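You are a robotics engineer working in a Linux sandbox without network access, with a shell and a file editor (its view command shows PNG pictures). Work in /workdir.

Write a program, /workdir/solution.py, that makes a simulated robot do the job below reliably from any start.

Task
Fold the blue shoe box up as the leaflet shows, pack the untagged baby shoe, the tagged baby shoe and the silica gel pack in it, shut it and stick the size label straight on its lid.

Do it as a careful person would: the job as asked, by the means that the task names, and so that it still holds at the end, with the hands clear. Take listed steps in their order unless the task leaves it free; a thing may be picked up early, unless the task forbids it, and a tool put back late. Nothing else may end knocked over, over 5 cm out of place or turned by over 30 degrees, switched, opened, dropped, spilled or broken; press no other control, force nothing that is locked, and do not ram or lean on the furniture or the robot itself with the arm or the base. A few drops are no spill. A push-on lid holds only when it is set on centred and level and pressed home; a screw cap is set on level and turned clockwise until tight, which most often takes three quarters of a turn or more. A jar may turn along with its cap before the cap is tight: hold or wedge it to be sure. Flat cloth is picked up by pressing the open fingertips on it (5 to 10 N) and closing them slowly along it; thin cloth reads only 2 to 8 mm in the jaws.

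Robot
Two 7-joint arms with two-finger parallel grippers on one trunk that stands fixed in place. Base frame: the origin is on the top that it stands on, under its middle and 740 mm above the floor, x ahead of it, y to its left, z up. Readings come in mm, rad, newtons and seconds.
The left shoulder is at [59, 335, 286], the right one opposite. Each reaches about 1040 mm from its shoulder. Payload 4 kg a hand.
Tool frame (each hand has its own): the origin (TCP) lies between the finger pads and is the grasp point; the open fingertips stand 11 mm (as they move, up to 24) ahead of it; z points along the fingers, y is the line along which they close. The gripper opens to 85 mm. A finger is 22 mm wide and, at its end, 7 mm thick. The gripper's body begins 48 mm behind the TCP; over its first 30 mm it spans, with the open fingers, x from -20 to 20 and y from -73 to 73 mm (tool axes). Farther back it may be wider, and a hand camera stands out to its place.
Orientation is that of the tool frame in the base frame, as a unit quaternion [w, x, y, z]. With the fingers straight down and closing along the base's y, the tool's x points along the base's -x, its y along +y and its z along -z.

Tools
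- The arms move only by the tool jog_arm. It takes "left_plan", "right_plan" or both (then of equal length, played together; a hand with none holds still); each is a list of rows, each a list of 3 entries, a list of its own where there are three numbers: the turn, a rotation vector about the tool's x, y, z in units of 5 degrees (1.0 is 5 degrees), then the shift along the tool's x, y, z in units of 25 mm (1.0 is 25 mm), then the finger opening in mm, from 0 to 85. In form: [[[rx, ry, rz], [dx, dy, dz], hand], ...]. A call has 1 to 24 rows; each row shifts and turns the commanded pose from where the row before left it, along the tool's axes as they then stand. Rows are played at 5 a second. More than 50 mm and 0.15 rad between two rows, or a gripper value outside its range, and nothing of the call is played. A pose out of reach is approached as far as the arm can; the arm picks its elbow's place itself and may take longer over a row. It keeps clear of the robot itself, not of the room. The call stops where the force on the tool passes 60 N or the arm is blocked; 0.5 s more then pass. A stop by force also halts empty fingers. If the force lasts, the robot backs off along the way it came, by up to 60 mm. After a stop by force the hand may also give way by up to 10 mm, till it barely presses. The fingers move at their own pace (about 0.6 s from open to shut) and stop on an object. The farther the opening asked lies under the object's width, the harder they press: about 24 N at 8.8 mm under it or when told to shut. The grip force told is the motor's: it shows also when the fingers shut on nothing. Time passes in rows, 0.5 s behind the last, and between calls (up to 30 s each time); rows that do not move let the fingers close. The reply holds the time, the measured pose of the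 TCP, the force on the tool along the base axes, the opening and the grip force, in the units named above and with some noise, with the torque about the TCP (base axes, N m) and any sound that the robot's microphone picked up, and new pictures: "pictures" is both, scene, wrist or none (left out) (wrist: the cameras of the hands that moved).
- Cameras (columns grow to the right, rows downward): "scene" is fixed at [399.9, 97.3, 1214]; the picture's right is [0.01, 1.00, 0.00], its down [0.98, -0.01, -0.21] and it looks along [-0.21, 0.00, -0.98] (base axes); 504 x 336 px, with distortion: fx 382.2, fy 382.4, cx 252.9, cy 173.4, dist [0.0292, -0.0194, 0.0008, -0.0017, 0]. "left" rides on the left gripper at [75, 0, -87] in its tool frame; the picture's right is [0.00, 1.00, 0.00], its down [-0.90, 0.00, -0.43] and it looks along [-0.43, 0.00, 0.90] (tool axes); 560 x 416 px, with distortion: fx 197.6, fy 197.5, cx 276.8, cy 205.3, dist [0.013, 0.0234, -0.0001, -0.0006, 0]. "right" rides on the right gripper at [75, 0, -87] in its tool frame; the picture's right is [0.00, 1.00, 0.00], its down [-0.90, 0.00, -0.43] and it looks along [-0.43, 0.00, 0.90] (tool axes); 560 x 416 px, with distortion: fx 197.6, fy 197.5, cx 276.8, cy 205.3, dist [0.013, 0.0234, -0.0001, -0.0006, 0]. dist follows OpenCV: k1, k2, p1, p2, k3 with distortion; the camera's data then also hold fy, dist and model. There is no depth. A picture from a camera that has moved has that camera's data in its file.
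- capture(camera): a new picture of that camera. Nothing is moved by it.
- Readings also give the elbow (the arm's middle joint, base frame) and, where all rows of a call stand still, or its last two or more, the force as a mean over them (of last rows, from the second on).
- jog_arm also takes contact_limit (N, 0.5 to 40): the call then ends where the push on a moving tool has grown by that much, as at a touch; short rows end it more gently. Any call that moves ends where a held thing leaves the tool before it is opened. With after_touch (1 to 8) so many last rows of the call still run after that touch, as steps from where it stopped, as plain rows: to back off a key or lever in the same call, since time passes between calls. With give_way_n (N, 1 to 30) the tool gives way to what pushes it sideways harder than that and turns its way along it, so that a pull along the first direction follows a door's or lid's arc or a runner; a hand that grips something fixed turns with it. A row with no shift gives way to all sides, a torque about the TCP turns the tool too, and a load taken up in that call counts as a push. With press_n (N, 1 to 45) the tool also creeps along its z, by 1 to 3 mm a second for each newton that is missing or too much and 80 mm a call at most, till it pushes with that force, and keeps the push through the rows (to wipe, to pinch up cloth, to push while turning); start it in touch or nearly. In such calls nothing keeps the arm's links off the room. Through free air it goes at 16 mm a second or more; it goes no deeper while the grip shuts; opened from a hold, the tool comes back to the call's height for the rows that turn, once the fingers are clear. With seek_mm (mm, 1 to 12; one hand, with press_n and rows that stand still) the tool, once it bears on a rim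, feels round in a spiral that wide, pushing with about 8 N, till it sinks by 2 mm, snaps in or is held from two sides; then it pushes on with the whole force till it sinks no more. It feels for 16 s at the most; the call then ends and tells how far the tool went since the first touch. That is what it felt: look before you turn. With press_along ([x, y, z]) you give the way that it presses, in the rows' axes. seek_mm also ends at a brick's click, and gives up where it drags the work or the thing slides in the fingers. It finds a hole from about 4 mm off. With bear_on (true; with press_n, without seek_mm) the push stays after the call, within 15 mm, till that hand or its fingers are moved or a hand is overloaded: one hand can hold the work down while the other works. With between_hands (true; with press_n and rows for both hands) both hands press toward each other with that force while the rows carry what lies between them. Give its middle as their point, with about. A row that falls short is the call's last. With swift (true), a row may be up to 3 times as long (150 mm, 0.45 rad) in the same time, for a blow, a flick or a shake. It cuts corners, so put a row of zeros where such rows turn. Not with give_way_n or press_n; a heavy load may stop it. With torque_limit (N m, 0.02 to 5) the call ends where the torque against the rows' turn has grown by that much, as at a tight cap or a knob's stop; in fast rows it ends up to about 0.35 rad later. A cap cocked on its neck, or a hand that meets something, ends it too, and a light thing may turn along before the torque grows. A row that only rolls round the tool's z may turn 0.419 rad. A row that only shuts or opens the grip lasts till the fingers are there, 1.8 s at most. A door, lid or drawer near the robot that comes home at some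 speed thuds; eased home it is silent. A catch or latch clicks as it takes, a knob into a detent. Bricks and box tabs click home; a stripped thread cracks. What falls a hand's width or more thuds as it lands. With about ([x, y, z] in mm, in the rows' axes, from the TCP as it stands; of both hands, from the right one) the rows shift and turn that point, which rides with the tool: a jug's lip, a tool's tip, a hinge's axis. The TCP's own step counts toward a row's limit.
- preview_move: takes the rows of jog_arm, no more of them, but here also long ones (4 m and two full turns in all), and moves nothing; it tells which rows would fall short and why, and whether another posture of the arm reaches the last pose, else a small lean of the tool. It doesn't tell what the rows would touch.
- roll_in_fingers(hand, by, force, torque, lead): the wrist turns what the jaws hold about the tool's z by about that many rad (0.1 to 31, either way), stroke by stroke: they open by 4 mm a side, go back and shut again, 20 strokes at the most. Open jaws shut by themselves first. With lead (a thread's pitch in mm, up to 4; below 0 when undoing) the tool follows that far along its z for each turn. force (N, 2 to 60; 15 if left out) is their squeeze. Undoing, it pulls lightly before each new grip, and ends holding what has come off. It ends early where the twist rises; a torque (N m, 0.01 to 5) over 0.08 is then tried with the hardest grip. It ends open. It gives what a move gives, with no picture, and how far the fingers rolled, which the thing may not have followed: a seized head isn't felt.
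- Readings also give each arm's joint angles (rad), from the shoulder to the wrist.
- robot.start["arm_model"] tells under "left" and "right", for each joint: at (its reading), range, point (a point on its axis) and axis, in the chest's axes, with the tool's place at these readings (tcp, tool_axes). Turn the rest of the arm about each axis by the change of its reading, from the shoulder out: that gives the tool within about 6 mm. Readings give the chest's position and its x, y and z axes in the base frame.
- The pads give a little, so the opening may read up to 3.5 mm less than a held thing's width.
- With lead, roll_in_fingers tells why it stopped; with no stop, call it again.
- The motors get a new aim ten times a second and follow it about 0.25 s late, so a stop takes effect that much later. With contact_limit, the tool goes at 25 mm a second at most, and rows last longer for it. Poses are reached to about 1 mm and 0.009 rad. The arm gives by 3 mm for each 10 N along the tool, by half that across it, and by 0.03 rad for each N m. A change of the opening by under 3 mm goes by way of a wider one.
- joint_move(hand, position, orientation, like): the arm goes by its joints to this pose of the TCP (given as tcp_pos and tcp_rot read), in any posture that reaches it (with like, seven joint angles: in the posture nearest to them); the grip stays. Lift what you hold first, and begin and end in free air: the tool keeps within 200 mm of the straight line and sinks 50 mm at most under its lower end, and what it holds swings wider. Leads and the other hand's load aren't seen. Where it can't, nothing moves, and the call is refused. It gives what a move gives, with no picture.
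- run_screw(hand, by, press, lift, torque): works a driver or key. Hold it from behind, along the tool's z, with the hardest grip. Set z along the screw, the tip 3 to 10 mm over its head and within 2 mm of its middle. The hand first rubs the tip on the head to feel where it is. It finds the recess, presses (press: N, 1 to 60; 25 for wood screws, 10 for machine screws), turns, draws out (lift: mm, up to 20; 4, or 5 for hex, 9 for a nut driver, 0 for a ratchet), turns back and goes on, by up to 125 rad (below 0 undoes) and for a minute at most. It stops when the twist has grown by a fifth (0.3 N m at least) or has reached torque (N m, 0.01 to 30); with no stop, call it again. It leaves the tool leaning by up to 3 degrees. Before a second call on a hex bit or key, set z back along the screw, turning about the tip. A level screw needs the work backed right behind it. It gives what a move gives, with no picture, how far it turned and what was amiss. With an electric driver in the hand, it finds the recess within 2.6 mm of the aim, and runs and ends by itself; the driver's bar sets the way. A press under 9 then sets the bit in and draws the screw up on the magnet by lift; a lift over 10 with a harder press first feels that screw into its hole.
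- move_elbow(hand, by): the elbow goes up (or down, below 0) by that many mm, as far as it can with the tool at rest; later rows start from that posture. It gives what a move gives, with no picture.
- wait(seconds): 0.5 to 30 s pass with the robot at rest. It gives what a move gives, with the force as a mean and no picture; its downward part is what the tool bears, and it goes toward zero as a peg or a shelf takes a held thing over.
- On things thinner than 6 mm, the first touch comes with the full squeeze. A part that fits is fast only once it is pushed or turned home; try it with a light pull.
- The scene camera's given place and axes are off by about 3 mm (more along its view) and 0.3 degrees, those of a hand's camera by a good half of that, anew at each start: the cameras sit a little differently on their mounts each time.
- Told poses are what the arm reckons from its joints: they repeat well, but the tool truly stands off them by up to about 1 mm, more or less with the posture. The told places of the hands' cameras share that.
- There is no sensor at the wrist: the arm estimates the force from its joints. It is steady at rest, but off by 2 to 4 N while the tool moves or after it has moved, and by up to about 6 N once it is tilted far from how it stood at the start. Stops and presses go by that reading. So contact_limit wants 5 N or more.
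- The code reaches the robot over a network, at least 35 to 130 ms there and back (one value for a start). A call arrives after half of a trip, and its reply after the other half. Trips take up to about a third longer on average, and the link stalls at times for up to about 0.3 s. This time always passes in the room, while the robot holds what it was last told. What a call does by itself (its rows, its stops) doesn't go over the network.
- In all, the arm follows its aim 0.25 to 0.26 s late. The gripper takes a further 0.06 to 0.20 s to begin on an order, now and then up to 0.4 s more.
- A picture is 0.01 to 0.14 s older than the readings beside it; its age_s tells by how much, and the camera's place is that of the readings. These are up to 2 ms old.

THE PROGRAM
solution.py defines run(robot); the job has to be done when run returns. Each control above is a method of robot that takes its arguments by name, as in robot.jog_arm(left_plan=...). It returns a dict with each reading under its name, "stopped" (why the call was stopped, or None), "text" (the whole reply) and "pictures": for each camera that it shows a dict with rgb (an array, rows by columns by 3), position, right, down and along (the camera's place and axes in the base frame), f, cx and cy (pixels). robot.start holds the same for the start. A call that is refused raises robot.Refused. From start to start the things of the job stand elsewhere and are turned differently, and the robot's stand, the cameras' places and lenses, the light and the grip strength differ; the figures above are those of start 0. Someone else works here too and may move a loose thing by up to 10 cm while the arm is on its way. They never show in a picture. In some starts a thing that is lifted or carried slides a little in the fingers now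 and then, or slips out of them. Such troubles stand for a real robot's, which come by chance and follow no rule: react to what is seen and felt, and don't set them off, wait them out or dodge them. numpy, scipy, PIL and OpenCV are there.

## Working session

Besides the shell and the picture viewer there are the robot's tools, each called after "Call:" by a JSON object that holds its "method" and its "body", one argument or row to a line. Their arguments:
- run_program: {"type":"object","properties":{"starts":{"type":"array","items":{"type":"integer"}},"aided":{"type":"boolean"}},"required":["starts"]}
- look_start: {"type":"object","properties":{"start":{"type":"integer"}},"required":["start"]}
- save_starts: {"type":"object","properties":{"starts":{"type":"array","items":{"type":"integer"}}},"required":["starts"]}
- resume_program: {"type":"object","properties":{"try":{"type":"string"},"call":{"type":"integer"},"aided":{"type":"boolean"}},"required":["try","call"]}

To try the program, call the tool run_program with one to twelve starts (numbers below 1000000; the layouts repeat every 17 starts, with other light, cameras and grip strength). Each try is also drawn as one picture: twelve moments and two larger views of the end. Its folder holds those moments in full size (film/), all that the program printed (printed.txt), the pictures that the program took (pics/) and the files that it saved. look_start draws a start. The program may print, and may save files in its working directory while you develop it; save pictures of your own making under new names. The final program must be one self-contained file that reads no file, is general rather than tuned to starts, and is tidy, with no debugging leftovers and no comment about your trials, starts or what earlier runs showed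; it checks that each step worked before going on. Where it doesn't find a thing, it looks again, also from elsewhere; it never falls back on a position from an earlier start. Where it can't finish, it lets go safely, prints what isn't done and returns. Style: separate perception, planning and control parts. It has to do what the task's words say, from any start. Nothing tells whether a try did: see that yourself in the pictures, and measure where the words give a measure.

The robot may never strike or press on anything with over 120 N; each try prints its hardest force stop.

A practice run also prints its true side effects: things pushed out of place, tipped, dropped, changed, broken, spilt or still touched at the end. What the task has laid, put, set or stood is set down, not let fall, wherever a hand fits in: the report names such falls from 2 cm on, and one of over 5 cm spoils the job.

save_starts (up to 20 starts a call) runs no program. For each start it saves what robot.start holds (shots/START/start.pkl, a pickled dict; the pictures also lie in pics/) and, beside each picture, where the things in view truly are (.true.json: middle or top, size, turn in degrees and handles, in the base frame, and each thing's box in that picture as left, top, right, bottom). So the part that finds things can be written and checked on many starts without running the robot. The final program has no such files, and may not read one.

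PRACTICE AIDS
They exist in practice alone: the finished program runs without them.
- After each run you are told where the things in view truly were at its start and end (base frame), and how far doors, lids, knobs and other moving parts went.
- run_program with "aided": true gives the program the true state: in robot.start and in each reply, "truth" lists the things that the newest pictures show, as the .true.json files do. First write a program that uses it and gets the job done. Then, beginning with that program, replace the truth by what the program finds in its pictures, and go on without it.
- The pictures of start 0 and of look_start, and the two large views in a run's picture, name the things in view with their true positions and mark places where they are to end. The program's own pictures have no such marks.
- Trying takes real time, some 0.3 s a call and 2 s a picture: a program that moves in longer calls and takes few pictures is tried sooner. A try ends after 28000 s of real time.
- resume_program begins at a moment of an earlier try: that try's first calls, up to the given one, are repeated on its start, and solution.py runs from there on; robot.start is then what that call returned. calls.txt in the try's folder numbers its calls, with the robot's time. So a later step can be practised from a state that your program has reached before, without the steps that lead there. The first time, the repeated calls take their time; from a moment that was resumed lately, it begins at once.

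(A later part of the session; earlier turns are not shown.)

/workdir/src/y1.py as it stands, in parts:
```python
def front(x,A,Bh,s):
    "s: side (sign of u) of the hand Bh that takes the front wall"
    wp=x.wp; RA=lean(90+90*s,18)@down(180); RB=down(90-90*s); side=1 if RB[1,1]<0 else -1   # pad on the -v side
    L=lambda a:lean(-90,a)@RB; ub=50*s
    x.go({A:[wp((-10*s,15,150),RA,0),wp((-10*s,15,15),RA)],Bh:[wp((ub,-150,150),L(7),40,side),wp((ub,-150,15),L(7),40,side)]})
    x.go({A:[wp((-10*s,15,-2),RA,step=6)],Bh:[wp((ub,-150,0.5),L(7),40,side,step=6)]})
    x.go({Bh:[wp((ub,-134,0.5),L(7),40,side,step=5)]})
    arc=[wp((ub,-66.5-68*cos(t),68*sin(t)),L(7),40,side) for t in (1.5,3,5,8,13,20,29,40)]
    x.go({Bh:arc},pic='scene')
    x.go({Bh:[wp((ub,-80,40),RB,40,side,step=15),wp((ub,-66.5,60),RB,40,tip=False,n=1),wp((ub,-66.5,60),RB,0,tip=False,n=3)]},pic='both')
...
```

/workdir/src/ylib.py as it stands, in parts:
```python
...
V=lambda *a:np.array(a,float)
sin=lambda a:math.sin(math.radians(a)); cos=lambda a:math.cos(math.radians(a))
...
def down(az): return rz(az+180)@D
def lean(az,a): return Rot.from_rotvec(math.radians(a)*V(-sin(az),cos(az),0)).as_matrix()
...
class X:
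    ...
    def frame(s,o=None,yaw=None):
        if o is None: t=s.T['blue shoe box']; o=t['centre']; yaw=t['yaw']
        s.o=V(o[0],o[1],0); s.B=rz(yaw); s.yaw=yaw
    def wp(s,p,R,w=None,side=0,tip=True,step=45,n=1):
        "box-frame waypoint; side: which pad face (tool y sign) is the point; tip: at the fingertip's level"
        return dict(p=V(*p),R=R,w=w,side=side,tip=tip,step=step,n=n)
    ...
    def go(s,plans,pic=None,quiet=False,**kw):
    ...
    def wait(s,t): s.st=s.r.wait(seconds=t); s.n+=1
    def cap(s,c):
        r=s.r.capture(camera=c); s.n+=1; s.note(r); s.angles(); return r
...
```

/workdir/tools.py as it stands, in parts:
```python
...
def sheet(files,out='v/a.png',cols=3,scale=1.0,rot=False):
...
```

```bash
cd /workdir; python - <<'E'
s=open('src/y1.py').read()
s=s.replace("wp((-10*s,15,-2),RA,step=6)","wp((-10*s,15,-8),RA,step=6)")
s=s.replace("arc=[wp((ub,-66.5-68*cos(t),68*sin(t)),L(7),40,side) for t in (1.5,3,5,8,13,20,29,40)]","arc=[wp((ub,-66.5-r*cos(t),r*sin(t)),L(7),40,side) for t,r in ((1.5,67),(3.5,66.5),(6,66),(10,65),(15,64),(21,63),(28,62),(35,62),(42,62))]")
s=s.replace("x.go({Bh:arc},pic='scene')","x.go({Bh:arc[:5]},pic='scene');x.go({Bh:arc[5:]},pic='scene')\n    if x.T['front wall']['now']<25: raise RuntimeError('slip')")
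open('src/y1.py','w').write(s)
E
cat src/ylib.py src/y1.py > solution.py
```

```text
(no output)
```

Call:
{"method": "run_program", "body": {
  "starts": [16],
  "aided": true
}}

```text
start 16: the program crashed; ended at 16 s after 8 calls; force stops 1, the hardest at 60 N; side effects: shoebox is still touched; picture: runs/015_start16/film.png
truly, at the start (base frame, mm): blue shoe box middle [276.0, 90.0, 2.0], turned 88.0 degrees; untagged baby shoe middle [356.0, -306.0, 31.0], turned -113.0 degrees; blue shoe box inside top [272.0, 90.0, 3.0], turned 88.0 degrees; tagged baby shoe middle [11.0, -168.0, 31.0], turned 103.0 degrees; silica gel pack middle [157.0, -242.0, 13.0], turned 171.0 degrees; size label middle [327.0, 458.0, 75.0], turned 124.0 degrees; shoe strap middle [363.0, -309.0, 46.0], turned to -0.0 degrees (shut 0.0, open 110.0); blue shoe box front wall middle [380.0, 87.0, 2.0], turned to 0.0 degrees (shut 90.0, open 0.0); blue shoe box right front ear middle [382.0, 222.0, 2.0], turned to -0.0 degrees (shut 90.0, open 0.0); blue shoe box left front ear middle [375.0, -48.0, 2.0], turned to -0.0 degrees (shut 90.0, open 0.0); blue shoe box right outer wall middle [280.0, 236.0, 2.0], turned to -0.0 degrees (shut 90.0, open 0.0); blue shoe box left inner wall middle [270.0, -137.0, 2.0], turned to 0.0 degrees (shut 90.0, open 0.0); blue shoe box right wall top middle [281.0, 277.0, 2.0], turned to 0.0 degrees (shut 90.0, open 0.0); blue shoe box left wall top middle [271.0, -97.0, 2.0], turned to 0.0 degrees (shut 90.0, open 0.0); blue shoe box right inner wall middle [282.0, 317.0, 2.0], turned to 0.0 degrees (shut 90.0, open 0.0); blue shoe box left outer wall middle [272.0, -56.0, 2.0], turned to -0.0 degrees (shut 90.0, open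 0.0)
truly, at the end (base frame, mm): blue shoe box middle [271.0, 90.0, 2.0], turned 90.0 degrees; untagged baby shoe middle [356.0, -306.0, 31.0], turned -113.0 degrees; blue shoe box inside top [267.0, 90.0, 3.0], turned 90.0 degrees; tagged baby shoe middle [11.0, -168.0, 31.0], turned 103.0 degrees; silica gel pack middle [157.0, -242.0, 13.0], turned 171.0 degrees; size label middle [327.0, 458.0, 75.0], turned 124.0 degrees; blue shoe box front wall middle [374.0, 89.0, 11.0], turned to 14.1 degrees (shut 90.0, open 0.0); blue shoe box back wall middle [167.0, 91.0, 2.0], turned to 0.1 degrees (shut 90.0, open 0.0); blue shoe box right front ear middle [374.0, 225.0, 10.0], turned to -0.0 degrees (shut 90.0, open 0.0); blue shoe box left outer wall middle [270.0, -56.0, 2.0], turned to 0.3 degrees (shut 90.0, open 0.0); blue shoe box left back ear middle [167.0, -44.0, 2.0], turned to 0.0 degrees (shut 90.0, open 0.0); blue shoe box right outer wall middle [272.0, 236.0, 2.0], turned to 0.2 degrees (shut 90.0, open 0.0); blue shoe box left front ear middle [372.0, -46.0, 10.0], turned to 0.0 degrees (shut 90.0, open 0.0); blue shoe box left wall top middle [270.0, -97.0, 2.0], turned to -0.1 degrees (shut 90.0, open 0.0); blue shoe box right back ear middle [169.0, 226.0, 2.0], turned to 0.5 degrees (shut 90.0, open 0.0); blue shoe box right wall top middle [272.0, 277.0, 2.0], turned to -0.2 degrees (shut 90.0, open 0.0)
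truly, parts that move: shoe strap turns from 0 (shut) to 110 (open) degrees: -0 at the start, -0 to -0 on the way, -0 at the end; blue shoe box front wall turns from 90 (shut) to 0 (open) degrees: 0 at the start, 0 to 36.8 on the way, 14.1 at the end; blue shoe box right front ear turns from 90 (shut) to 0 (open) degrees: -0 at the start, -0 to -0 on the way, -0 at the end; blue shoe box left front ear turns from 90 (shut) to 0 (open) degrees: -0 at the start, -0 to -0 on the way, 0 at the end; blue shoe box right outer wall turns from 90 (shut) to 0 (open) degrees: -0 at the start, -0 to 0.2 on the way, 0.2 at the end; blue shoe box left inner wall turns from 90 (shut) to 0 (open) degrees: 0 at the start, 0 to 0 on the way, 0 at the end; blue shoe box right wall top turns from 90 (shut) to 0 (open) degrees: 0 at the start, -0.2 to 0 on the way, -0.2 at the end; blue shoe box left wall top turns from 90 (shut) to 0 (open) degrees: 0 at the start, -0.1 to 0 on the way, -0.1 at the end
Traceback (most recent call last):
  File "solution.py", line 109, in run
    front(x,'right','left',1)
    ~~~~~^^^^^^^^^^^^^^^^^^^^
  File "solution.py", line 91, in front
    x.go({Bh:[wp((ub,-80,40),RB,40,side,step=15),wp((ub,-66.5,60),RB,40,tip=False,n=1),wp((ub,-66.5,60),RB,0,tip=False,n=3)]},pic='both')
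    ~~~~^^^^^^^^^^^^^^^^^^^^^^^^^^^^^^^^^^^^^^^^^^^^^^^^^^^^^^^^^^^^^^^^^^^^^^^^^^^^^^^^^^^^^^^^^^^^^^^^^^^^^^^^^^^^^^^^^^^^^^^^^^^^^^^^^
  File "solution.py", line 69, in go
    if not kw: s.cap('scene'); raise RuntimeError('stop')
                               ^^^^^^^^^^^^^^^^^^^^^^^^^^
RuntimeError: stop
```

```bash
cd /workdir; for d in $(ls -d runs/* | tail -1); do echo $d; cat $d/log.txt; ls $d/pics | grep png | tr '\n' ' '; done
```

```text
runs/015_start16
2 t9 r err [ 0.9 -1.   0.4] F [0.  2.  1.5] w 0.0 l err [ 0.3  0.7 -0.9] F [-1.3  1.  -0.3] w 40.4
3 t10 r err [ 0.8 -0.6 13.8] F [-6.3  3.4 32.2] w 0.0 l err [0.4 0.8 0.4] F [-2.2  0.8  2.1] w 40.4
4 t12 l err [ 0.7 -5.9  0.2] F [ 1.1 -9.7  0.4] w 41.6
5 t13 l err [ 1.6 -8.2  0.7] F [  2.3 -11.   -0.7] w 42.0
   ANG 5 fw=13 rfe=0 bw=0 low=0 lbe=0 row=0 lfe=0 lwt=-0 rbe=0 rwt=-0 box [275.0, 91.0, 2.0] 89.0 0
6 t15 l err [ 1.8 -9.9  3.3] F [  2.5 -12.5   4.8] w 42.4
   ANG 6 fw=37 bw=0 rfe=0 low=0 lbe=0 row=0 lfe=0 lwt=-0 rbe=0 rwt=-0 box [275.0, 91.0, 2.0] 89.0 0
   ! 7 ['stops so far: 1, the hardest at 60 N', 'stopped in row 3 (right hand): the force on the tool passed its limit at 60 N (the readings are from after the stop); the commanded pose is now the measured one']
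   ANG 8 fw=14 bw=0 rfe=-0 low=0 lbe=0 row=0 lfe=0 lwt=-0 rbe=0 rwt=-0 box [271.0, 90.0, 2.0] 90.0 0
000_left.png 000_right.png 000_scene.png 007_scene.png 008_scene.png 009_left.png 009_scene.png 010_scene.png 
```

```bash
cd /workdir; cat > src/y1.py <<'E'
def front(x,A,Bh,s):
    "s: side (sign of u) of the hand Bh that takes the front wall"
    wp=x.wp; RA=lean(90+90*s,15)@down(180); RB=down(90-90*s); side=1 if RB[1,1]<0 else -1   # pad on the -v side
    L=lambda a:lean(-90,a)@RB; ub=50*s; ua=-15*s
    x.go({A:[wp((ua,15,150),RA,0),wp((ua,15,15),RA)],Bh:[wp((ub,-150,150),L(6),55,side),wp((ub,-150,15),L(6),55,side)]})
    x.go({A:[wp((ua,15,-7),RA,step=6)],Bh:[wp((ub,-150,0.3),L(6),55,side,step=6)]})
    x.go({Bh:[wp((ub,-134,0.3),L(6),55,side,step=5)]})
    arc=[wp((ub,-66.5-r*cos(t),r*sin(t)),L(6),55,side) for t,r in ((1.5,67),(3.5,66.5),(6,66),(10,65),(15,65),(21,65),(28,65),(35,65),(42,66),(50,67))]
    x.go({Bh:arc+[wp((ub,-66.5-90*cos(45),90*sin(45)),L(10),55,side),wp((ub,-150,45),L(20),55,side)]},pic='scene')
    if x.T['front wall']['now']<10: raise RuntimeError('slip')
    x.go({Bh:[wp((ub,-142,6),L(20),55,side,step=20),wp((ub,-130,7),L(20),55,side),wp((ub,-110,25),L(20),55,side,step=12),wp((ub,-90,38),L(15),55,side,step=15),wp((ub,-76,40),L(5),55,side),
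      wp((ub,-66.5,60),RB,30,tip=False,n=2),wp((ub,-66.5,60),RB,0,tip=False,n=3)]},pic='both')
    if x.T['front wall']['now']<70: raise RuntimeError('slip')
def flip(x,A,Bh,s,drag=110,top=138,hold=8):
    wp=x.wp; RA=down(180); RB=down(90-90*s); ub=50*s
    x.go({A:[wp((-30*s,15,30),RA),wp((-130*s,220-drag,40),RA)]})
    v0=66.5-drag
    def at(t,v0=v0,**k):
        psi=max(0,(t-60))*0.1
        return wp((ub,v0-133*cos(t)+58.5*sin(psi),1.5+133*sin(t)+58.5*cos(psi)),lean(90,psi)@RB,tip=False,**k)
    x.go({Bh:[at(0,step=25)]},pic='scene')
    x.go({A:[wp((-130*s,220-drag,12),RA),wp((-130*s,220-drag,-3),RA,step=6)]})
    x.go({Bh:[at(t) for t in range(10,91,10)]},pic='scene')
    x.go({Bh:[at(t) for t in np.linspace(98,top,6)]},pic='both')
    x.wait(hold)
    x.go({Bh:[at(t) for t in np.linspace(top-10,82,5)]},pic='scene')
    x.go({A:[wp((-130*s,220-drag,30),RA),wp((-260*s,220-drag,130),RA),wp((-300*s,0,200),RA)]})
    x.go({Bh:[at(t,v0+(drag-60)*(1-t/82)**2) for t in np.linspace(72,0,9)]},pic='both')
def run(robot):
    x=X(robot); x.frame()
    front(x,'right','left',1)
    flip(x,'right','left',1)
E
cat src/ylib.py src/y1.py > solution.py
```

```text
(no output)
```

Call:
{"method": "run_program", "body": {
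  "starts": [16],
  "aided": true
}}

```text
start 16: the program ran to its end; ended at 43 s after 15 calls; force stops 0; side effects: shoebox front is still touched; shoebox flap is still touched; picture: runs/016_start16/film.png
truly, at the start (base frame, mm): blue shoe box middle [276.0, 90.0, 2.0], turned 88.0 degrees; untagged baby shoe middle [356.0, -306.0, 31.0], turned -113.0 degrees; blue shoe box inside top [272.0, 90.0, 3.0], turned 88.0 degrees; tagged baby shoe middle [11.0, -168.0, 31.0], turned 103.0 degrees; silica gel pack middle [157.0, -242.0, 13.0], turned 171.0 degrees; size label middle [327.0, 458.0, 75.0], turned 124.0 degrees; shoe strap middle [363.0, -309.0, 46.0], turned to -0.0 degrees (shut 0.0, open 110.0); blue shoe box front wall middle [380.0, 87.0, 2.0], turned to 0.0 degrees (shut 90.0, open 0.0); blue shoe box right front ear middle [382.0, 222.0, 2.0], turned to -0.0 degrees (shut 90.0, open 0.0); blue shoe box left front ear middle [375.0, -48.0, 2.0], turned to -0.0 degrees (shut 90.0, open 0.0); blue shoe box right outer wall middle [280.0, 236.0, 2.0], turned to -0.0 degrees (shut 90.0, open 0.0); blue shoe box left inner wall middle [270.0, -137.0, 2.0], turned to 0.0 degrees (shut 90.0, open 0.0); blue shoe box right wall top middle [281.0, 277.0, 2.0], turned to 0.0 degrees (shut 90.0, open 0.0); blue shoe box left wall top middle [271.0, -97.0, 2.0], turned to 0.0 degrees (shut 90.0, open 0.0); blue shoe box right inner wall middle [282.0, 317.0, 2.0], turned to 0.0 degrees (shut 90.0, open 0.0); blue shoe box left outer wall middle [272.0, -56.0, 2.0], turned to -0.0 degrees (shut 90.0, open 0.0)
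truly, at the end (base frame, mm): blue shoe box middle [334.0, 90.0, 2.0], turned 88.0 degrees; untagged baby shoe middle [356.0, -306.0, 31.0], turned -113.0 degrees; blue shoe box inside top [330.0, 90.0, 3.0], turned 88.0 degrees; tagged baby shoe middle [11.0, -168.0, 31.0], turned 103.0 degrees; silica gel pack middle [157.0, -242.0, 13.0], turned 171.0 degrees; size label middle [327.0, 458.0, 75.0], turned 124.0 degrees; blue shoe box front wall middle [400.0, 88.0, 39.0], turned to 89.5 degrees (shut 90.0, open 0.0); blue shoe box right front ear middle [406.0, 223.0, 38.0], turned to -0.0 degrees (shut 90.0, open 0.0); blue shoe box right outer wall middle [339.0, 236.0, 2.0], turned to 0.6 degrees (shut 90.0, open 0.0); blue shoe box left front ear middle [395.0, -47.0, 38.0], turned to 0.0 degrees (shut 90.0, open 0.0); blue shoe box back wall middle [230.0, 94.0, 7.0], turned to 7.6 degrees (shut 90.0, open 0.0); blue shoe box right back ear middle [236.0, 229.0, 6.0], turned to 0.0 degrees (shut 90.0, open 0.0); blue shoe box right inner wall middle [342.0, 317.0, 2.0], turned to -0.6 degrees (shut 90.0, open 0.0); blue shoe box left outer wall middle [328.0, -56.0, 2.0], turned to 0.1 degrees (shut 90.0, open 0.0); shoe strap middle [363.0, -309.0, 46.0], turned to -0.0 degrees (shut 0.0, open 110.0); blue shoe box left inner wall middle [325.0, -137.0, 2.0], turned to 0.1 degrees (shut 90.0, open 0.0)
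truly, parts that move: shoe strap turns from 0 (shut) to 110 (open) degrees: -0 at the start, -0 to -0 on the way, -0 at the end; blue shoe box front wall turns from 90 (shut) to 0 (open) degrees: 0 at the start, -37 to 89.5 on the way, 89.5 at the end; blue shoe box right front ear turns from 90 (shut) to 0 (open) degrees: -0 at the start, -0 to -0 on the way, -0 at the end; blue shoe box left front ear turns from 90 (shut) to 0 (open) degrees: -0 at the start, -0 to -0 on the way, 0 at the end; blue shoe box right outer wall turns from 90 (shut) to 0 (open) degrees: -0 at the start, -6 to 0.6 on the way, 0.6 at the end; blue shoe box left inner wall turns from 90 (shut) to 0 (open) degrees: 0 at the start, 0 to 0.1 on the way, 0.1 at the end; blue shoe box right wall top turns from 90 (shut) to 0 (open) degrees: 0 at the start, -1.3 to 0 on the way, -1.3 at the end; blue shoe box left wall top turns from 90 (shut) to 0 (open) degrees: 0 at the start, 0 to 0.1 on the way, 0.1 at the end
```

```bash
cd /workdir; for d in $(ls -d runs/* | tail -1); do echo $d; cat $d/log.txt; ls $d/pics | grep png | tr '\n' ' '; done
```

```text
runs/016_start16
2 t9 r err [ 0.1  0.3 -0.7] F [0.5 1.6 1.6] w 0.0 l err [ 0.2  0.3 -0.3] F [-0.7  1.2 -0.9] w 55.2
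3 t10 r err [ 0.3  0.3 12.3] F [-7.1  4.6 31.2] w 0.0 l err [-0.   0.9  0.4] F [-2.3  1.1  1.2] w 55.2
4 t12 l err [ 0.9 -5.9  1.7] F [ 1.4 -9.   0.3] w 56.4
5 t15 l err [ 1.   1.1 -0.1] F [-2.7  1.2 -0.6] w 55.2
   ANG 5 fw=16 bw=0 rfe=0 low=0 lbe=0 lfe=0 lwt=-0 row=0 rbe=0 l=-0 box [275.0, 91.0, 2.0] 89.0 0
6 t19 l err [-0.   0.   0.8] F [-1.1 -0.6  0.2] w 3.2
   ANG 6 fw=89 rfe=-0 bw=0 low=0 row=0 lfe=0 lbe=0 lwt=-0 rbe=0 l=0 box [275.0, 91.0, 2.0] 89.0 0
7 t21 r err [ 0.1 -0.1 -0.2] F [ 0.9 -0.4  0.3] w 0.0
8 t23 l err [1.  0.4 0.7] F [-1.4  1.1  3.5] w 2.8
   ANG 8 fw=89 llw=0 rfe=-0 lbe=0 row=0 l=-0 tf=0 lfe=0 bw=-0 rbe=0 box [384.0, 89.0, 2.0] 88.0 0
9 t24 r err [ 0.2 -0.4  5.6] F [-0.8 -0.3 17.1] w 0.0
10 t26 l err [ 1.8 -1.3  1.4] F [ 4.3 -1.2  3.7] w 2.8
   ANG 10 llw=0 fw=6 rfe=-0 lbe=0 l=0 row=0 low=0 lwt=0 bw=88 lfe=0 box [319.0, 93.0, 69.0] 89.0 88
11 t28 l err [ 1.2 -0.4  5. ] F [ 4.9 -2.3 12.4] w 2.8
   ANG 11 llw=-0 fw=-37 rfe=-0 low=-11 lfe=0 lwt=0 l=0 row=-6 liw=0 tf=0 box [269.0, 94.0, 48.0] 88.0 135
13 t38 l err [0.6 0.3 1. ] F [2.4 0.9 2.4] w 2.8
   ANG 13 llw=-0 fw=10 rfe=-0 l=0 row=-1 tf=0 low=-1 lwt=0 bw=82 lfe=0 box [327.0, 91.0, 68.0] 88.0 82
14 t41 r err [ 0.1  0.5 -0.1] F [1.1 1.7 0.3] w 0.0
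15 t43 l err [0.4 1.1 1. ] F [-0.9  0.4  2.7] w 2.8
   ANG 15 fw=90 rfe=-0 row=1 lfe=0 bw=8 rbe=0 riw=-1 low=0 liw=0 box [334.0, 90.0, 2.0] 88.0 0
000_left.png 000_right.png 000_scene.png 007_scene.png 008_left.png 008_scene.png 010_scene.png 012_scene.png 013_left.png 013_scene.png 016_scene.png 018_left.png 018_scene.png 
```

```bash
cd /workdir; python -c "
from tools import *
d='runs/016_start16/pics/'
sheet([d+f for f in ['013_scene.png','016_scene.png','018_scene.png','018_left.png']],cols=2,scale=1.2)"; cat runs/016_start16/calls.txt | cut -c1-60 | tail -8
```

```text
8 22.7 s jog_arm
9 24.1 s jog_arm
10 26.4 s jog_arm
11 28.2 s jog_arm
12 36.7 s wait
13 38.3 s jog_arm
14 40.6 s jog_arm
15 43.0 s jog_arm
```

View /workdir/v/a.png

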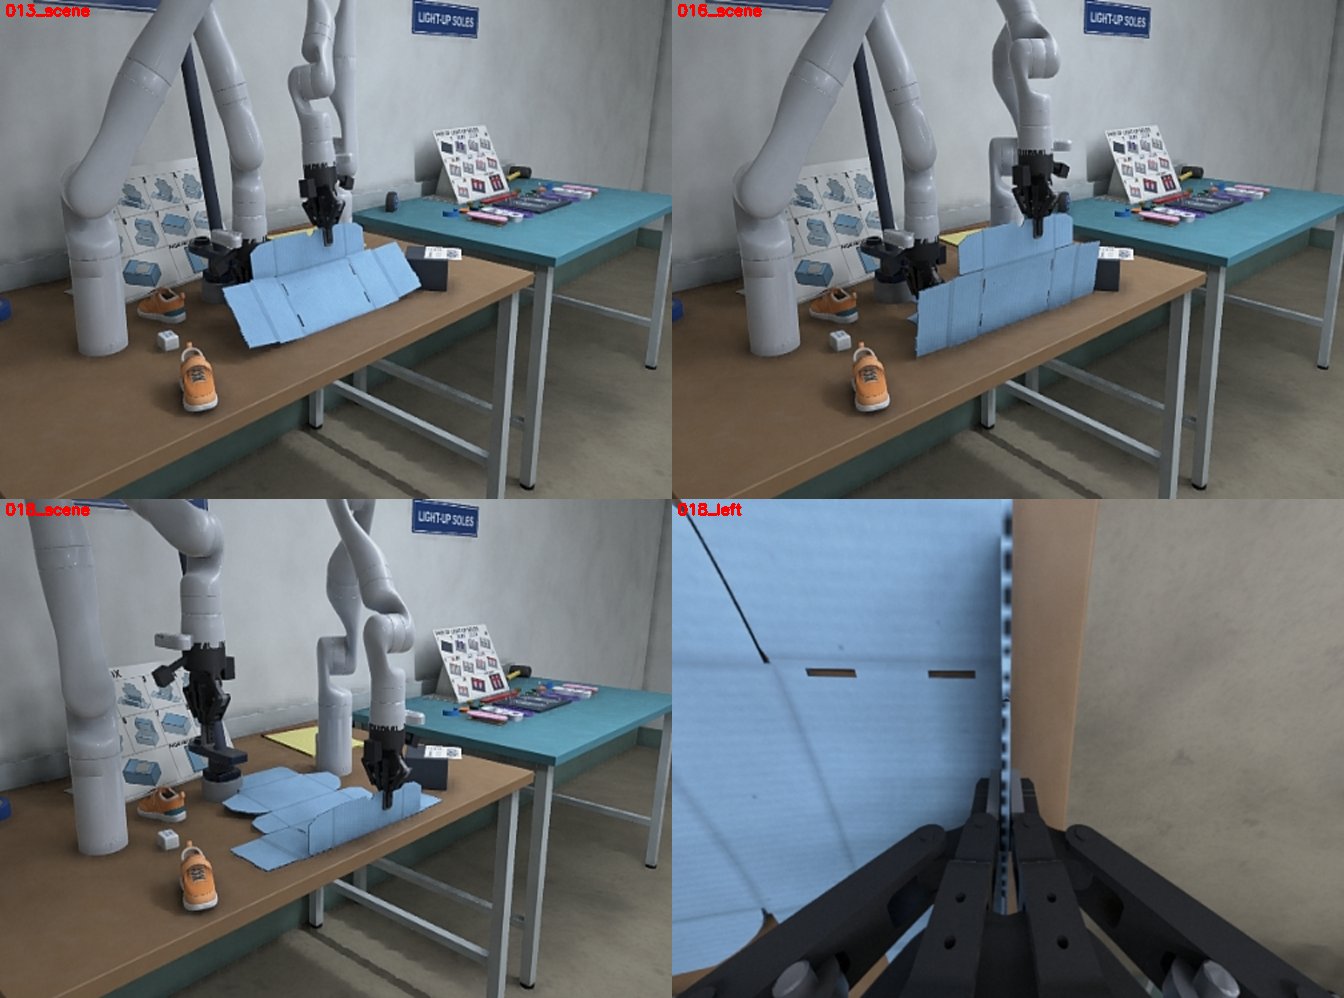

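```bash
cd /workdir; python - <<'E'
s=open('src/y1.py').read()
s=s[:s.index('def run(')]
s=s.replace("drag=110,top=138","drag=190,top=136").replace("v0+(drag-60)*(1-t/82)**2) for t in np.linspace(72,0,9)]","v0) for t in np.linspace(72,12,7)]+[at(5,66.5-70,step=25),at(0,66.5-70)]")
s=s.replace("    x.go({Bh:[at(0,step=25)]},pic='scene')","    x.go({Bh:[at(0,step=30)]})").replace("range(10,91,10)]},pic='scene')","range(10,91,10)]})").replace("top,6)]},pic='both')","top,6)]},pic='scene')").replace("82,5)]},pic='scene')","82,5)]})")
s+='''
def ears(x,A,k):
    wp=x.wp; R0=down(-90); out=90-90*k
    R=lean(out,12)@R0
    c=lambda f,r=42,o=15:(k*(105+r*cos(f)+o*sin(f)),-66.5+r*sin(f)-o*cos(f))
    x.go({A:[wp((*c(0,42,28),120),R,0),wp((*c(0,42,28),42),R)]+[wp((*c(f),42),R) for f in range(0,166,15)]+[wp((*c(168),42),R,n=3)]},pic='scene')
    x.go({A:[wp((*c(150),90),R),wp((k*200,0,110),R)]},pic='scene')
    c=lambda f,r=42,o=15:(k*(105+r*cos(f)+o*sin(f)),69-r*sin(f)+o*cos(f))
    Rf=lambda f:lean(-90,15*min(1,max(0,(f-60)/90)))@lean(out,35-15*min(1,max(0,(f-90)/60)))@R0
    x.go({A:[wp((k*200,40,60),Rf(0)),wp((k*200,100,20),Rf(0)),wp((k*150,100,14),Rf(0))]+[wp((*c(f),14),Rf(f)) for f in range(0,91,15)]},pic='scene')
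    x.go({A:[wp((*c(f),14),Rf(f)) for f in range(105,166,15)]+[wp((*c(170),14),Rf(170),n=3)]},pic='both')
    x.go({A:[wp((*c(135),50),Rf(170)),wp((*c(120),95),Rf(170)),wp((k*220,0,130),R0)]},pic='both')
def raise_side(x,A,k):
    wp=x.wp; R0=down(-90); out=90-90*k; side=1 if R0[0,1]*k>0 else -1
    P=lambda a,z,l,w=55,**kw:wp((k*a,0,z),lean(out,l)@R0,w,side,**kw)
    x.go({A:[P(274,100,6),P(274,15,6),P(274,0.3,6,step=6)]})
    x.go({A:[P(258,0.3,6,step=5)]})
    arc=[P(186.5+r*cos(t),r*sin(t),6) for t,r in ((1.5,71),(3.5,71),(6,70.5),(10,70),(15,70),(21,70),(28,70),(35,70),(42,70),(50,71),(58,72),(66,73))]
    x.go({A:arc[:6]},pic='scene')
    x.go({A:arc[6:]+[P(186.5+95*cos(60),95*sin(60),10),P(274,50,20)]},pic='scene')
    x.go({A:[P(266,6,20,step=20),P(253,7,20),P(232,30,20,step=12),P(209,52,15,step=15),P(190,62,5)]},pic='scene')
    Q=lambda t,**kw:wp((k*(108+75*cos(t)+7*cos(45+t/2)),0,75*sin(t)+62),R0,10,tip=False,**kw)
    x.go({A:[Q(20,n=3)]+[Q(t) for t in range(30,91,10)]},pic='scene')
    x.wait(3)
    x.go({A:[wp((k*120,0,140),R0,50,tip=False,n=2),wp((k*140,0,190),R0,50,tip=False),wp((k*260,0,170),lean(out,25)@R0,50,tip=False)]},pic='scene')
def roll(x,A,k):
    wp=x.wp; R0=down(-90); out=90-90*k; side=1 if R0[0,1]*k>0 else -1
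    P=lambda a,z,l,w=50,**kw:wp((k*a,0,z),lean(out,l)@R0,w,side,**kw)
    x.go({A:[P(250,85,30),P(160,85,30,step=20)]},pic='scene')
    x.go({A:[P(130,75,30,step=10),P(112,58,28,step=10)]},pic='scene')
    x.go({A:[P(110,45,12,step=10),P(110,38,0,step=10)]},pic='scene')
    x.go({A:[P(110,38,0,w) for w in (43,36,29,22,15)]},pic='scene')
    x.go({A:[wp((k*104.5,0,38),R0,0,n=4)]},pic='both')
    x.go({A:[wp((k*104.5,0,38),R0,30,n=2),wp((k*104.5,0,110),R0,30)]},pic='both')
def run(robot):
    x=X(robot); x.frame()
    front(x,'right','left',1)
    flip(x,'right','left',1)
    x.frame()
    ears(x,'right',-1)
    raise_side(x,'right',-1)
    roll(x,'right',-1)
'''
open('src/y1.py','w').write(s)
E
cat src/ylib.py src/y1.py > solution.py
```

```text
(no output)
```

Call:
{"method": "run_program", "body": {
  "starts": [16],
  "aided": true
}}

```text
start 16: the program crashed; ended at 54 s after 20 calls; force stops 0; side effects: shoebox front is still touched; picture: runs/017_start16/film.png
truly, at the start (base frame, mm): blue shoe box middle [276.0, 90.0, 2.0], turned 88.0 degrees; untagged baby shoe middle [356.0, -306.0, 31.0], turned -113.0 degrees; blue shoe box inside top [272.0, 90.0, 3.0], turned 88.0 degrees; tagged baby shoe middle [11.0, -168.0, 31.0], turned 103.0 degrees; silica gel pack middle [157.0, -242.0, 13.0], turned 171.0 degrees; size label middle [327.0, 458.0, 75.0], turned 124.0 degrees; shoe strap middle [363.0, -309.0, 46.0], turned to -0.0 degrees (shut 0.0, open 110.0); blue shoe box front wall middle [380.0, 87.0, 2.0], turned to 0.0 degrees (shut 90.0, open 0.0); blue shoe box right front ear middle [382.0, 222.0, 2.0], turned to -0.0 degrees (shut 90.0, open 0.0); blue shoe box left front ear middle [375.0, -48.0, 2.0], turned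 to -0.0 degrees (shut 90.0, open 0.0); blue shoe box right outer wall middle [280.0, 236.0, 2.0], turned to -0.0 degrees (shut 90.0, open 0.0); blue shoe box left inner wall middle [270.0, -137.0, 2.0], turned to 0.0 degrees (shut 90.0, open 0.0); blue shoe box right wall top middle [281.0, 277.0, 2.0], turned to 0.0 degrees (shut 90.0, open 0.0); blue shoe box left wall top middle [271.0, -97.0, 2.0], turned to 0.0 degrees (shut 90.0, open 0.0); blue shoe box right inner wall middle [282.0, 317.0, 2.0], turned to 0.0 degrees (shut 90.0, open 0.0); blue shoe box left outer wall middle [272.0, -56.0, 2.0], turned to -0.0 degrees (shut 90.0, open 0.0)
truly, at the end (base frame, mm): blue shoe box middle [344.0, 90.0, 2.0], turned 88.0 degrees; untagged baby shoe middle [356.0, -306.0, 31.0], turned -113.0 degrees; blue shoe box inside top [340.0, 90.0, 3.0], turned 88.0 degrees; tagged baby shoe middle [11.0, -168.0, 31.0], turned 103.0 degrees; silica gel pack middle [157.0, -242.0, 13.0], turned 171.0 degrees; size label middle [327.0, 458.0, 75.0], turned 124.0 degrees; blue shoe box front wall middle [411.0, 88.0, 39.0], turned to 89.4 degrees (shut 90.0, open 0.0); blue shoe box left inner wall middle [335.0, -137.0, 2.0], turned to 0.0 degrees (shut 90.0, open 0.0); blue shoe box right front ear middle [416.0, 223.0, 38.0], turned to -0.0 degrees (shut 90.0, open 0.0); blue shoe box left wall top middle [337.0, -97.0, 2.0], turned to 0.0 degrees (shut 90.0, open 0.0); blue shoe box left back ear middle [255.0, -42.0, 33.0], turned to 0.2 degrees (shut 90.0, open 0.0); blue shoe box left outer wall middle [338.0, -56.0, 2.0], turned to 0.1 degrees (shut 90.0, open 0.0); blue shoe box right outer wall middle [349.0, 236.0, 2.0], turned to 0.2 degrees (shut 90.0, open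 0.0); blue shoe box left lid wing middle [205.0, -30.0, 125.0], turned to -0.0 degrees (shut 90.0, open 0.0); blue shoe box left front ear middle [376.0, -19.0, 38.0], turned to 84.6 degrees (shut 90.0, open 0.0); blue shoe box back wall middle [259.0, 93.0, 35.0], turned to 61.6 degrees (shut 90.0, open 0.0)
truly, parts that move: shoe strap turns from 0 (shut) to 110 (open) degrees: -0 at the start, -0 to -0 on the way, -0 at the end; blue shoe box front wall turns from 90 (shut) to 0 (open) degrees: 0 at the start, -37 to 89.7 on the way, 89.4 at the end; blue shoe box right front ear turns from 90 (shut) to 0 (open) degrees: -0 at the start, -0 to -0 on the way, -0 at the end; blue shoe box left front ear turns from 90 (shut) to 0 (open) degrees: -0 at the start, -0 to 163.9 on the way, 84.6 at the end; blue shoe box right outer wall turns from 90 (shut) to 0 (open) degrees: -0 at the start, -0.1 to 0.2 on the way, 0.2 at the end; blue shoe box left inner wall turns from 90 (shut) to 0 (open) degrees: 0 at the start, 0 to 0 on the way, 0 at the end; blue shoe box right wall top turns from 90 (shut) to 0 (open) degrees: 0 at the start, 0 to 0 on the way, 0 at the end; blue shoe box left wall top turns from 90 (shut) to 0 (open) degrees: 0 at the start, 0 to 0 on the way, 0 at the end
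Traceback (most recent call last):
  File "solution.py", line 148, in run
    ears(x,'right',-1)
    ~~~~^^^^^^^^^^^^^^
  File "solution.py", line 118, in ears
    x.go({A:[wp((k*200,40,60),Rf(0)),wp((k*200,100,20),Rf(0)),wp((k*150,100,14),Rf(0))]+[wp((*c(f),14),Rf(f)) for f in range(0,91,15)]},pic='scene')
    ~~~~^^^^^^^^^^^^^^^^^^^^^^^^^^^^^^^^^^^^^^^^^^^^^^^^^^^^^^^^^^^^^^^^^^^^^^^^^^^^^^^^^^^^^^^^^^^^^^^^^^^^^^^^^^^^^^^^^^^^^^^^^^^^^^^^^^^^^^^^^^^^
  File "solution.py", line 69, in go
    if not kw: s.cap('scene'); raise RuntimeError('stop')
                               ^^^^^^^^^^^^^^^^^^^^^^^^^^
RuntimeError: stop
```

```bash
cd /workdir; for d in $(ls -d runs/* | tail -1); do echo $d; tail -n +8 $d/log.txt; ls $d/pics | grep png | tr '\n' ' '; done
```

```text
runs/017_start16
7 t21 r err [-0.2 -0.3 -0. ] F [1.3 0.5 0.6] w 0.0
8 t23 l err [ 1.1 -0.1  0.3] F [-0.3  0.5  2.8] w 2.8
9 t24 r err [0.6 0.1 5.6] F [-1.2  1.8 17.8] w 0.0
10 t27 l err [ 2.  -0.5  2. ] F [ 2.6 -2.7  2.5] w 3.2
11 t28 l err [1.7 1.2 3.5] F [3.1 1.5 7.5] w 2.8
   ANG 11 llw=-0 fw=-37 rfe=-0 low=-3 lbe=0 lfe=0 lwt=0 l=0 liw=0 row=-0 box [349.0, 92.0, 49.0] 88.0 135
13 t38 l err [1.4 1.3 0.9] F [1.7 1.8 2.7] w 2.8
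14 t40 r err [ 0.1  0.2 -0.6] F [ 1.1  0.4 -0.8] w 0.0
15 t44 l err [0.1 1.4 1.1] F [-0.1  1.2  4.1] w 2.8
   ANG 15 fw=89 rfe=-0 row=0 bw=59 rbe=0 lfe=0 riw=-0 low=0 llw=-0 l=0 box [343.0, 90.0, 2.0] 88.0 0
17 t51 r err [ 0.1 -0.3 -0.2] F [-0.1  1.1  1.1] w 0.0
   ANG 17 lfe=164 fw=89 rfe=-0 low=0 row=0 lwt=0 lbe=0 bw=63 liw=0 rbe=0 box [344.0, 90.0, 2.0] 88.0 0
18 t52 r err [ 0.5 -0.3 -0.5] F [1.9 0.6 0.2] w 0.0
   ANG 18 fw=89 rfe=-0 lwt=0 row=0 liw=0 lfe=85 low=0 lbe=0 llw=-0 bw=62 box [343.0, 90.0, 2.0] 88.0 0
   ! 19 ['right hand out of reach, approached as far as the arm can: row 4 (row 4: joint 4 at its end (1 is at the shoulder); short by 35.0 mm and 0.0 rad)']
   ANG 20 fw=89 liw=0 rfe=-0 lwt=0 lbe=0 low=0 row=0 llw=-0 lfe=85 bw=62 box [344.0, 90.0, 2.0] 88.0 0
000_left.png 000_right.png 000_scene.png 007_scene.png 008_left.png 008_scene.png 014_scene.png 019_left.png 019_scene.png 022_scene.png 023_scene.png 024_scene.png 025_scene.png 
```

```bash
cd /workdir; python - <<'E'
s=open('src/y1.py').read()
s=s[:s.index('def run(')]
open('src/y1b.py','w').write(s)
E
cat > src/y3.py <<'E'
def run(robot):
    x=X(robot); x.frame([276,90],88); wp=x.wp; s=1; A='right'; Bh='left'; drag=190
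    RA=down(180); RB=down(0); ub=50; v0=66.5-drag
    x.cmd[A]=(x.cmd[A][0]-V(0,0,5.6),x.cmd[A][1]); x.cmd[Bh]=(x.cmd[Bh][0]-x.B@V(1.7,1.2,3.5),x.cmd[Bh][1])
    def at(t,v0=v0,**k):
        psi=max(0,(t-60))*0.1
        return wp((ub,v0-133*cos(t)+58.5*sin(psi),1.5+133*sin(t)+58.5*cos(psi)),lean(90,psi)@RB,tip=False,**k)
    for t in (141,146,151): x.go({Bh:[at(t,n=2)]},pic='scene')
    x.wait(15); x.cap('scene')
    x.go({Bh:[at(t) for t in np.linspace(140,88,6)]},pic='scene')
    x.go({A:[wp((-130*s,220-drag,30),RA),wp((-260*s,220-drag,130),RA),wp((-300*s,0,200),RA)]})
    for t0,t1 in((84,70),(65,50),(45,30)): x.go({Bh:[at(t,v0) for t in np.linspace(t0,t1,4)]},pic='scene')
    x.go({Bh:[at(20),at(12),at(5,66.5-110,step=20),at(0,66.5-110)]},pic='scene')
    x.wait(3); x.cap('scene')
E
cat src/ylib.py src/y1b.py src/y3.py > solution.py
```

```text
(no output)
```

Call:
{"method": "resume_program", "body": {
  "try": "017_start16",
  "call": 11,
  "aided": true
}}

```text
start 16: the program crashed; ended at 31 s after 4 calls; force stops 1, the hardest at 63 N; side effects: shoebox front is still touched; shoebox left dust is still touched; shoebox left side is still touched; picture: runs/018_start16/film.png
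truly, at the start (base frame, mm): blue shoe box middle [276.0, 90.0, 2.0], turned 88.0 degrees; untagged baby shoe middle [356.0, -306.0, 31.0], turned -113.0 degrees; blue shoe box inside top [272.0, 90.0, 3.0], turned 88.0 degrees; tagged baby shoe middle [11.0, -168.0, 31.0], turned 103.0 degrees; silica gel pack middle [157.0, -242.0, 13.0], turned 171.0 degrees; size label middle [327.0, 458.0, 75.0], turned 124.0 degrees; shoe strap middle [363.0, -309.0, 46.0], turned to -0.0 degrees (shut 0.0, open 110.0); blue shoe box front wall middle [380.0, 87.0, 2.0], turned to 0.0 degrees (shut 90.0, open 0.0); blue shoe box right front ear middle [382.0, 222.0, 2.0], turned to -0.0 degrees (shut 90.0, open 0.0); blue shoe box left front ear middle [375.0, -48.0, 2.0], turned to -0.0 degrees (shut 90.0, open 0.0); blue shoe box right outer wall middle [280.0, 236.0, 2.0], turned to -0.0 degrees (shut 90.0, open 0.0); blue shoe box left inner wall middle [270.0, -137.0, 2.0], turned to 0.0 degrees (shut 90.0, open 0.0); blue shoe box right wall top middle [281.0, 277.0, 2.0], turned to 0.0 degrees (shut 90.0, open 0.0); blue shoe box left wall top middle [271.0, -97.0, 2.0], turned to 0.0 degrees (shut 90.0, open 0.0); blue shoe box right inner wall middle [282.0, 317.0, 2.0], turned to 0.0 degrees (shut 90.0, open 0.0); blue shoe box left outer wall middle [272.0, -56.0, 2.0], turned to -0.0 degrees (shut 90.0, open 0.0)
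truly, at the end (base frame, mm): blue shoe box middle [345.0, 93.0, 49.0], turned 89.0 degrees; untagged baby shoe middle [356.0, -306.0, 31.0], turned -113.0 degrees; blue shoe box inside top [347.0, 93.0, 45.0], turned 89.0 degrees; tagged baby shoe middle [11.0, -168.0, 31.0], turned 103.0 degrees; silica gel pack middle [157.0, -242.0, 13.0], turned 171.0 degrees; size label middle [327.0, 458.0, 75.0], turned 124.0 degrees; blue shoe box left lid wing middle [249.0, -30.0, 2.0], turned to -0.0 degrees (shut 90.0, open 0.0); blue shoe box front wall middle [290.0, 94.0, 132.0], turned to -32.7 degrees (shut 90.0, open 0.0); blue shoe box right front ear middle [293.0, 229.0, 131.0], turned to -0.0 degrees (shut 90.0, open 0.0); blue shoe box left outer wall middle [348.0, -52.0, 55.0], turned to -14.1 degrees (shut 90.0, open 0.0); blue shoe box left front ear middle [288.0, -41.0, 131.0], turned to -0.8 degrees (shut 90.0, open 0.0); blue shoe box left back ear middle [353.0, -42.0, 2.0], turned to -0.0 degrees (shut 90.0, open 0.0); blue shoe box left wall top middle [355.0, -92.0, 62.0], turned to 0.0 degrees (shut 90.0, open 0.0); blue shoe box lid middle [252.0, 95.0, 2.0], turned to 0.3 degrees (shut 90.0, open 0.0); blue shoe box right outer wall middle [348.0, 239.0, 49.0], turned to -0.5 degrees (shut 90.0, open 0.0); blue shoe box left inner wall middle [361.0, -131.0, 69.0], turned to 0.0 degrees (shut 90.0, open 0.0)
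truly, parts that move: shoe strap turns from 0 (shut) to 110 (open) degrees: -0 at the start, -0 to -0 on the way, -0 at the end; blue shoe box front wall turns from 90 (shut) to 0 (open) degrees: 0 at the start, -37 to 89.7 on the way, -32.7 at the end; blue shoe box right front ear turns from 90 (shut) to 0 (open) degrees: -0 at the start, -0 to -0 on the way, -0 at the end; blue shoe box left front ear turns from 90 (shut) to 0 (open) degrees: -0 at the start, -3.9 to -0 on the way, -0.8 at the end; blue shoe box right outer wall turns from 90 (shut) to 0 (open) degrees: -0 at the start, -2 to 0.1 on the way, -0.5 at the end; blue shoe box left inner wall turns from 90 (shut) to 0 (open) degrees: 0 at the start, 0 to 0 on the way, 0 at the end; blue shoe box right wall top turns from 90 (shut) to 0 (open) degrees: 0 at the start, 0 to 0 on the way, 0 at the end; blue shoe box left wall top turns from 90 (shut) to 0 (open) degrees: 0 at the start, 0 to 0 on the way, 0 at the end
Traceback (most recent call last):
  File "solution.py", line 150, in run
    for t in (141,146,151): x.go({Bh:[at(t,n=2)]},pic='scene')
                            ~~~~^^^^^^^^^^^^^^^^^^^^^^^^^^^^^^
  File "solution.py", line 69, in go
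    if not kw: s.cap('scene'); raise RuntimeError('stop')
                               ^^^^^^^^^^^^^^^^^^^^^^^^^^
RuntimeError: stop
```

```bash
cd /workdir; for d in $(ls -d runs/* | tail -1); do echo $d; cat $d/log.txt; ls $d/pics | grep png | tr '\n' ' '; done
```

```text
runs/018_start16
1 t29 l err [ 1.5 -2.7  9.1] F [ 7.5 -3.1 20.8] w 3.2
   ANG 1 llw=-0 fw=-37 rfe=-0 lfe=-1 low=-18 lbe=-0 lwt=0 row=-1 liw=0 bw=136 box [348.0, 92.0, 48.0] 88.0 136
2 t30 l err [ 1.6 -6.7 17.2] F [14.3 -8.2 39.9] w 2.8
   ANG 2 llw=-0 fw=-35 rfe=-0 lfe=-4 low=-21 lbe=-0 lwt=0 row=-2 liw=0 bw=136 box [348.0, 92.0, 47.0] 88.0 137
   ! 3 ['stops so far: 1, the hardest at 63 N', 'stopped in row 2 (left hand): the force on the tool passed its limit at 63 N (the readings are from after the stop); the commanded pose is now the measured one']
   ANG 4 llw=-0 fw=-33 rfe=-0 low=-14 lfe=-1 lwt=0 row=-0 liw=0 bw=135 rwt=0 box [345.0, 93.0, 49.0] 89.0 135
016_scene.png 017_scene.png 018_scene.png 019_scene.png 020_scene.png 
```

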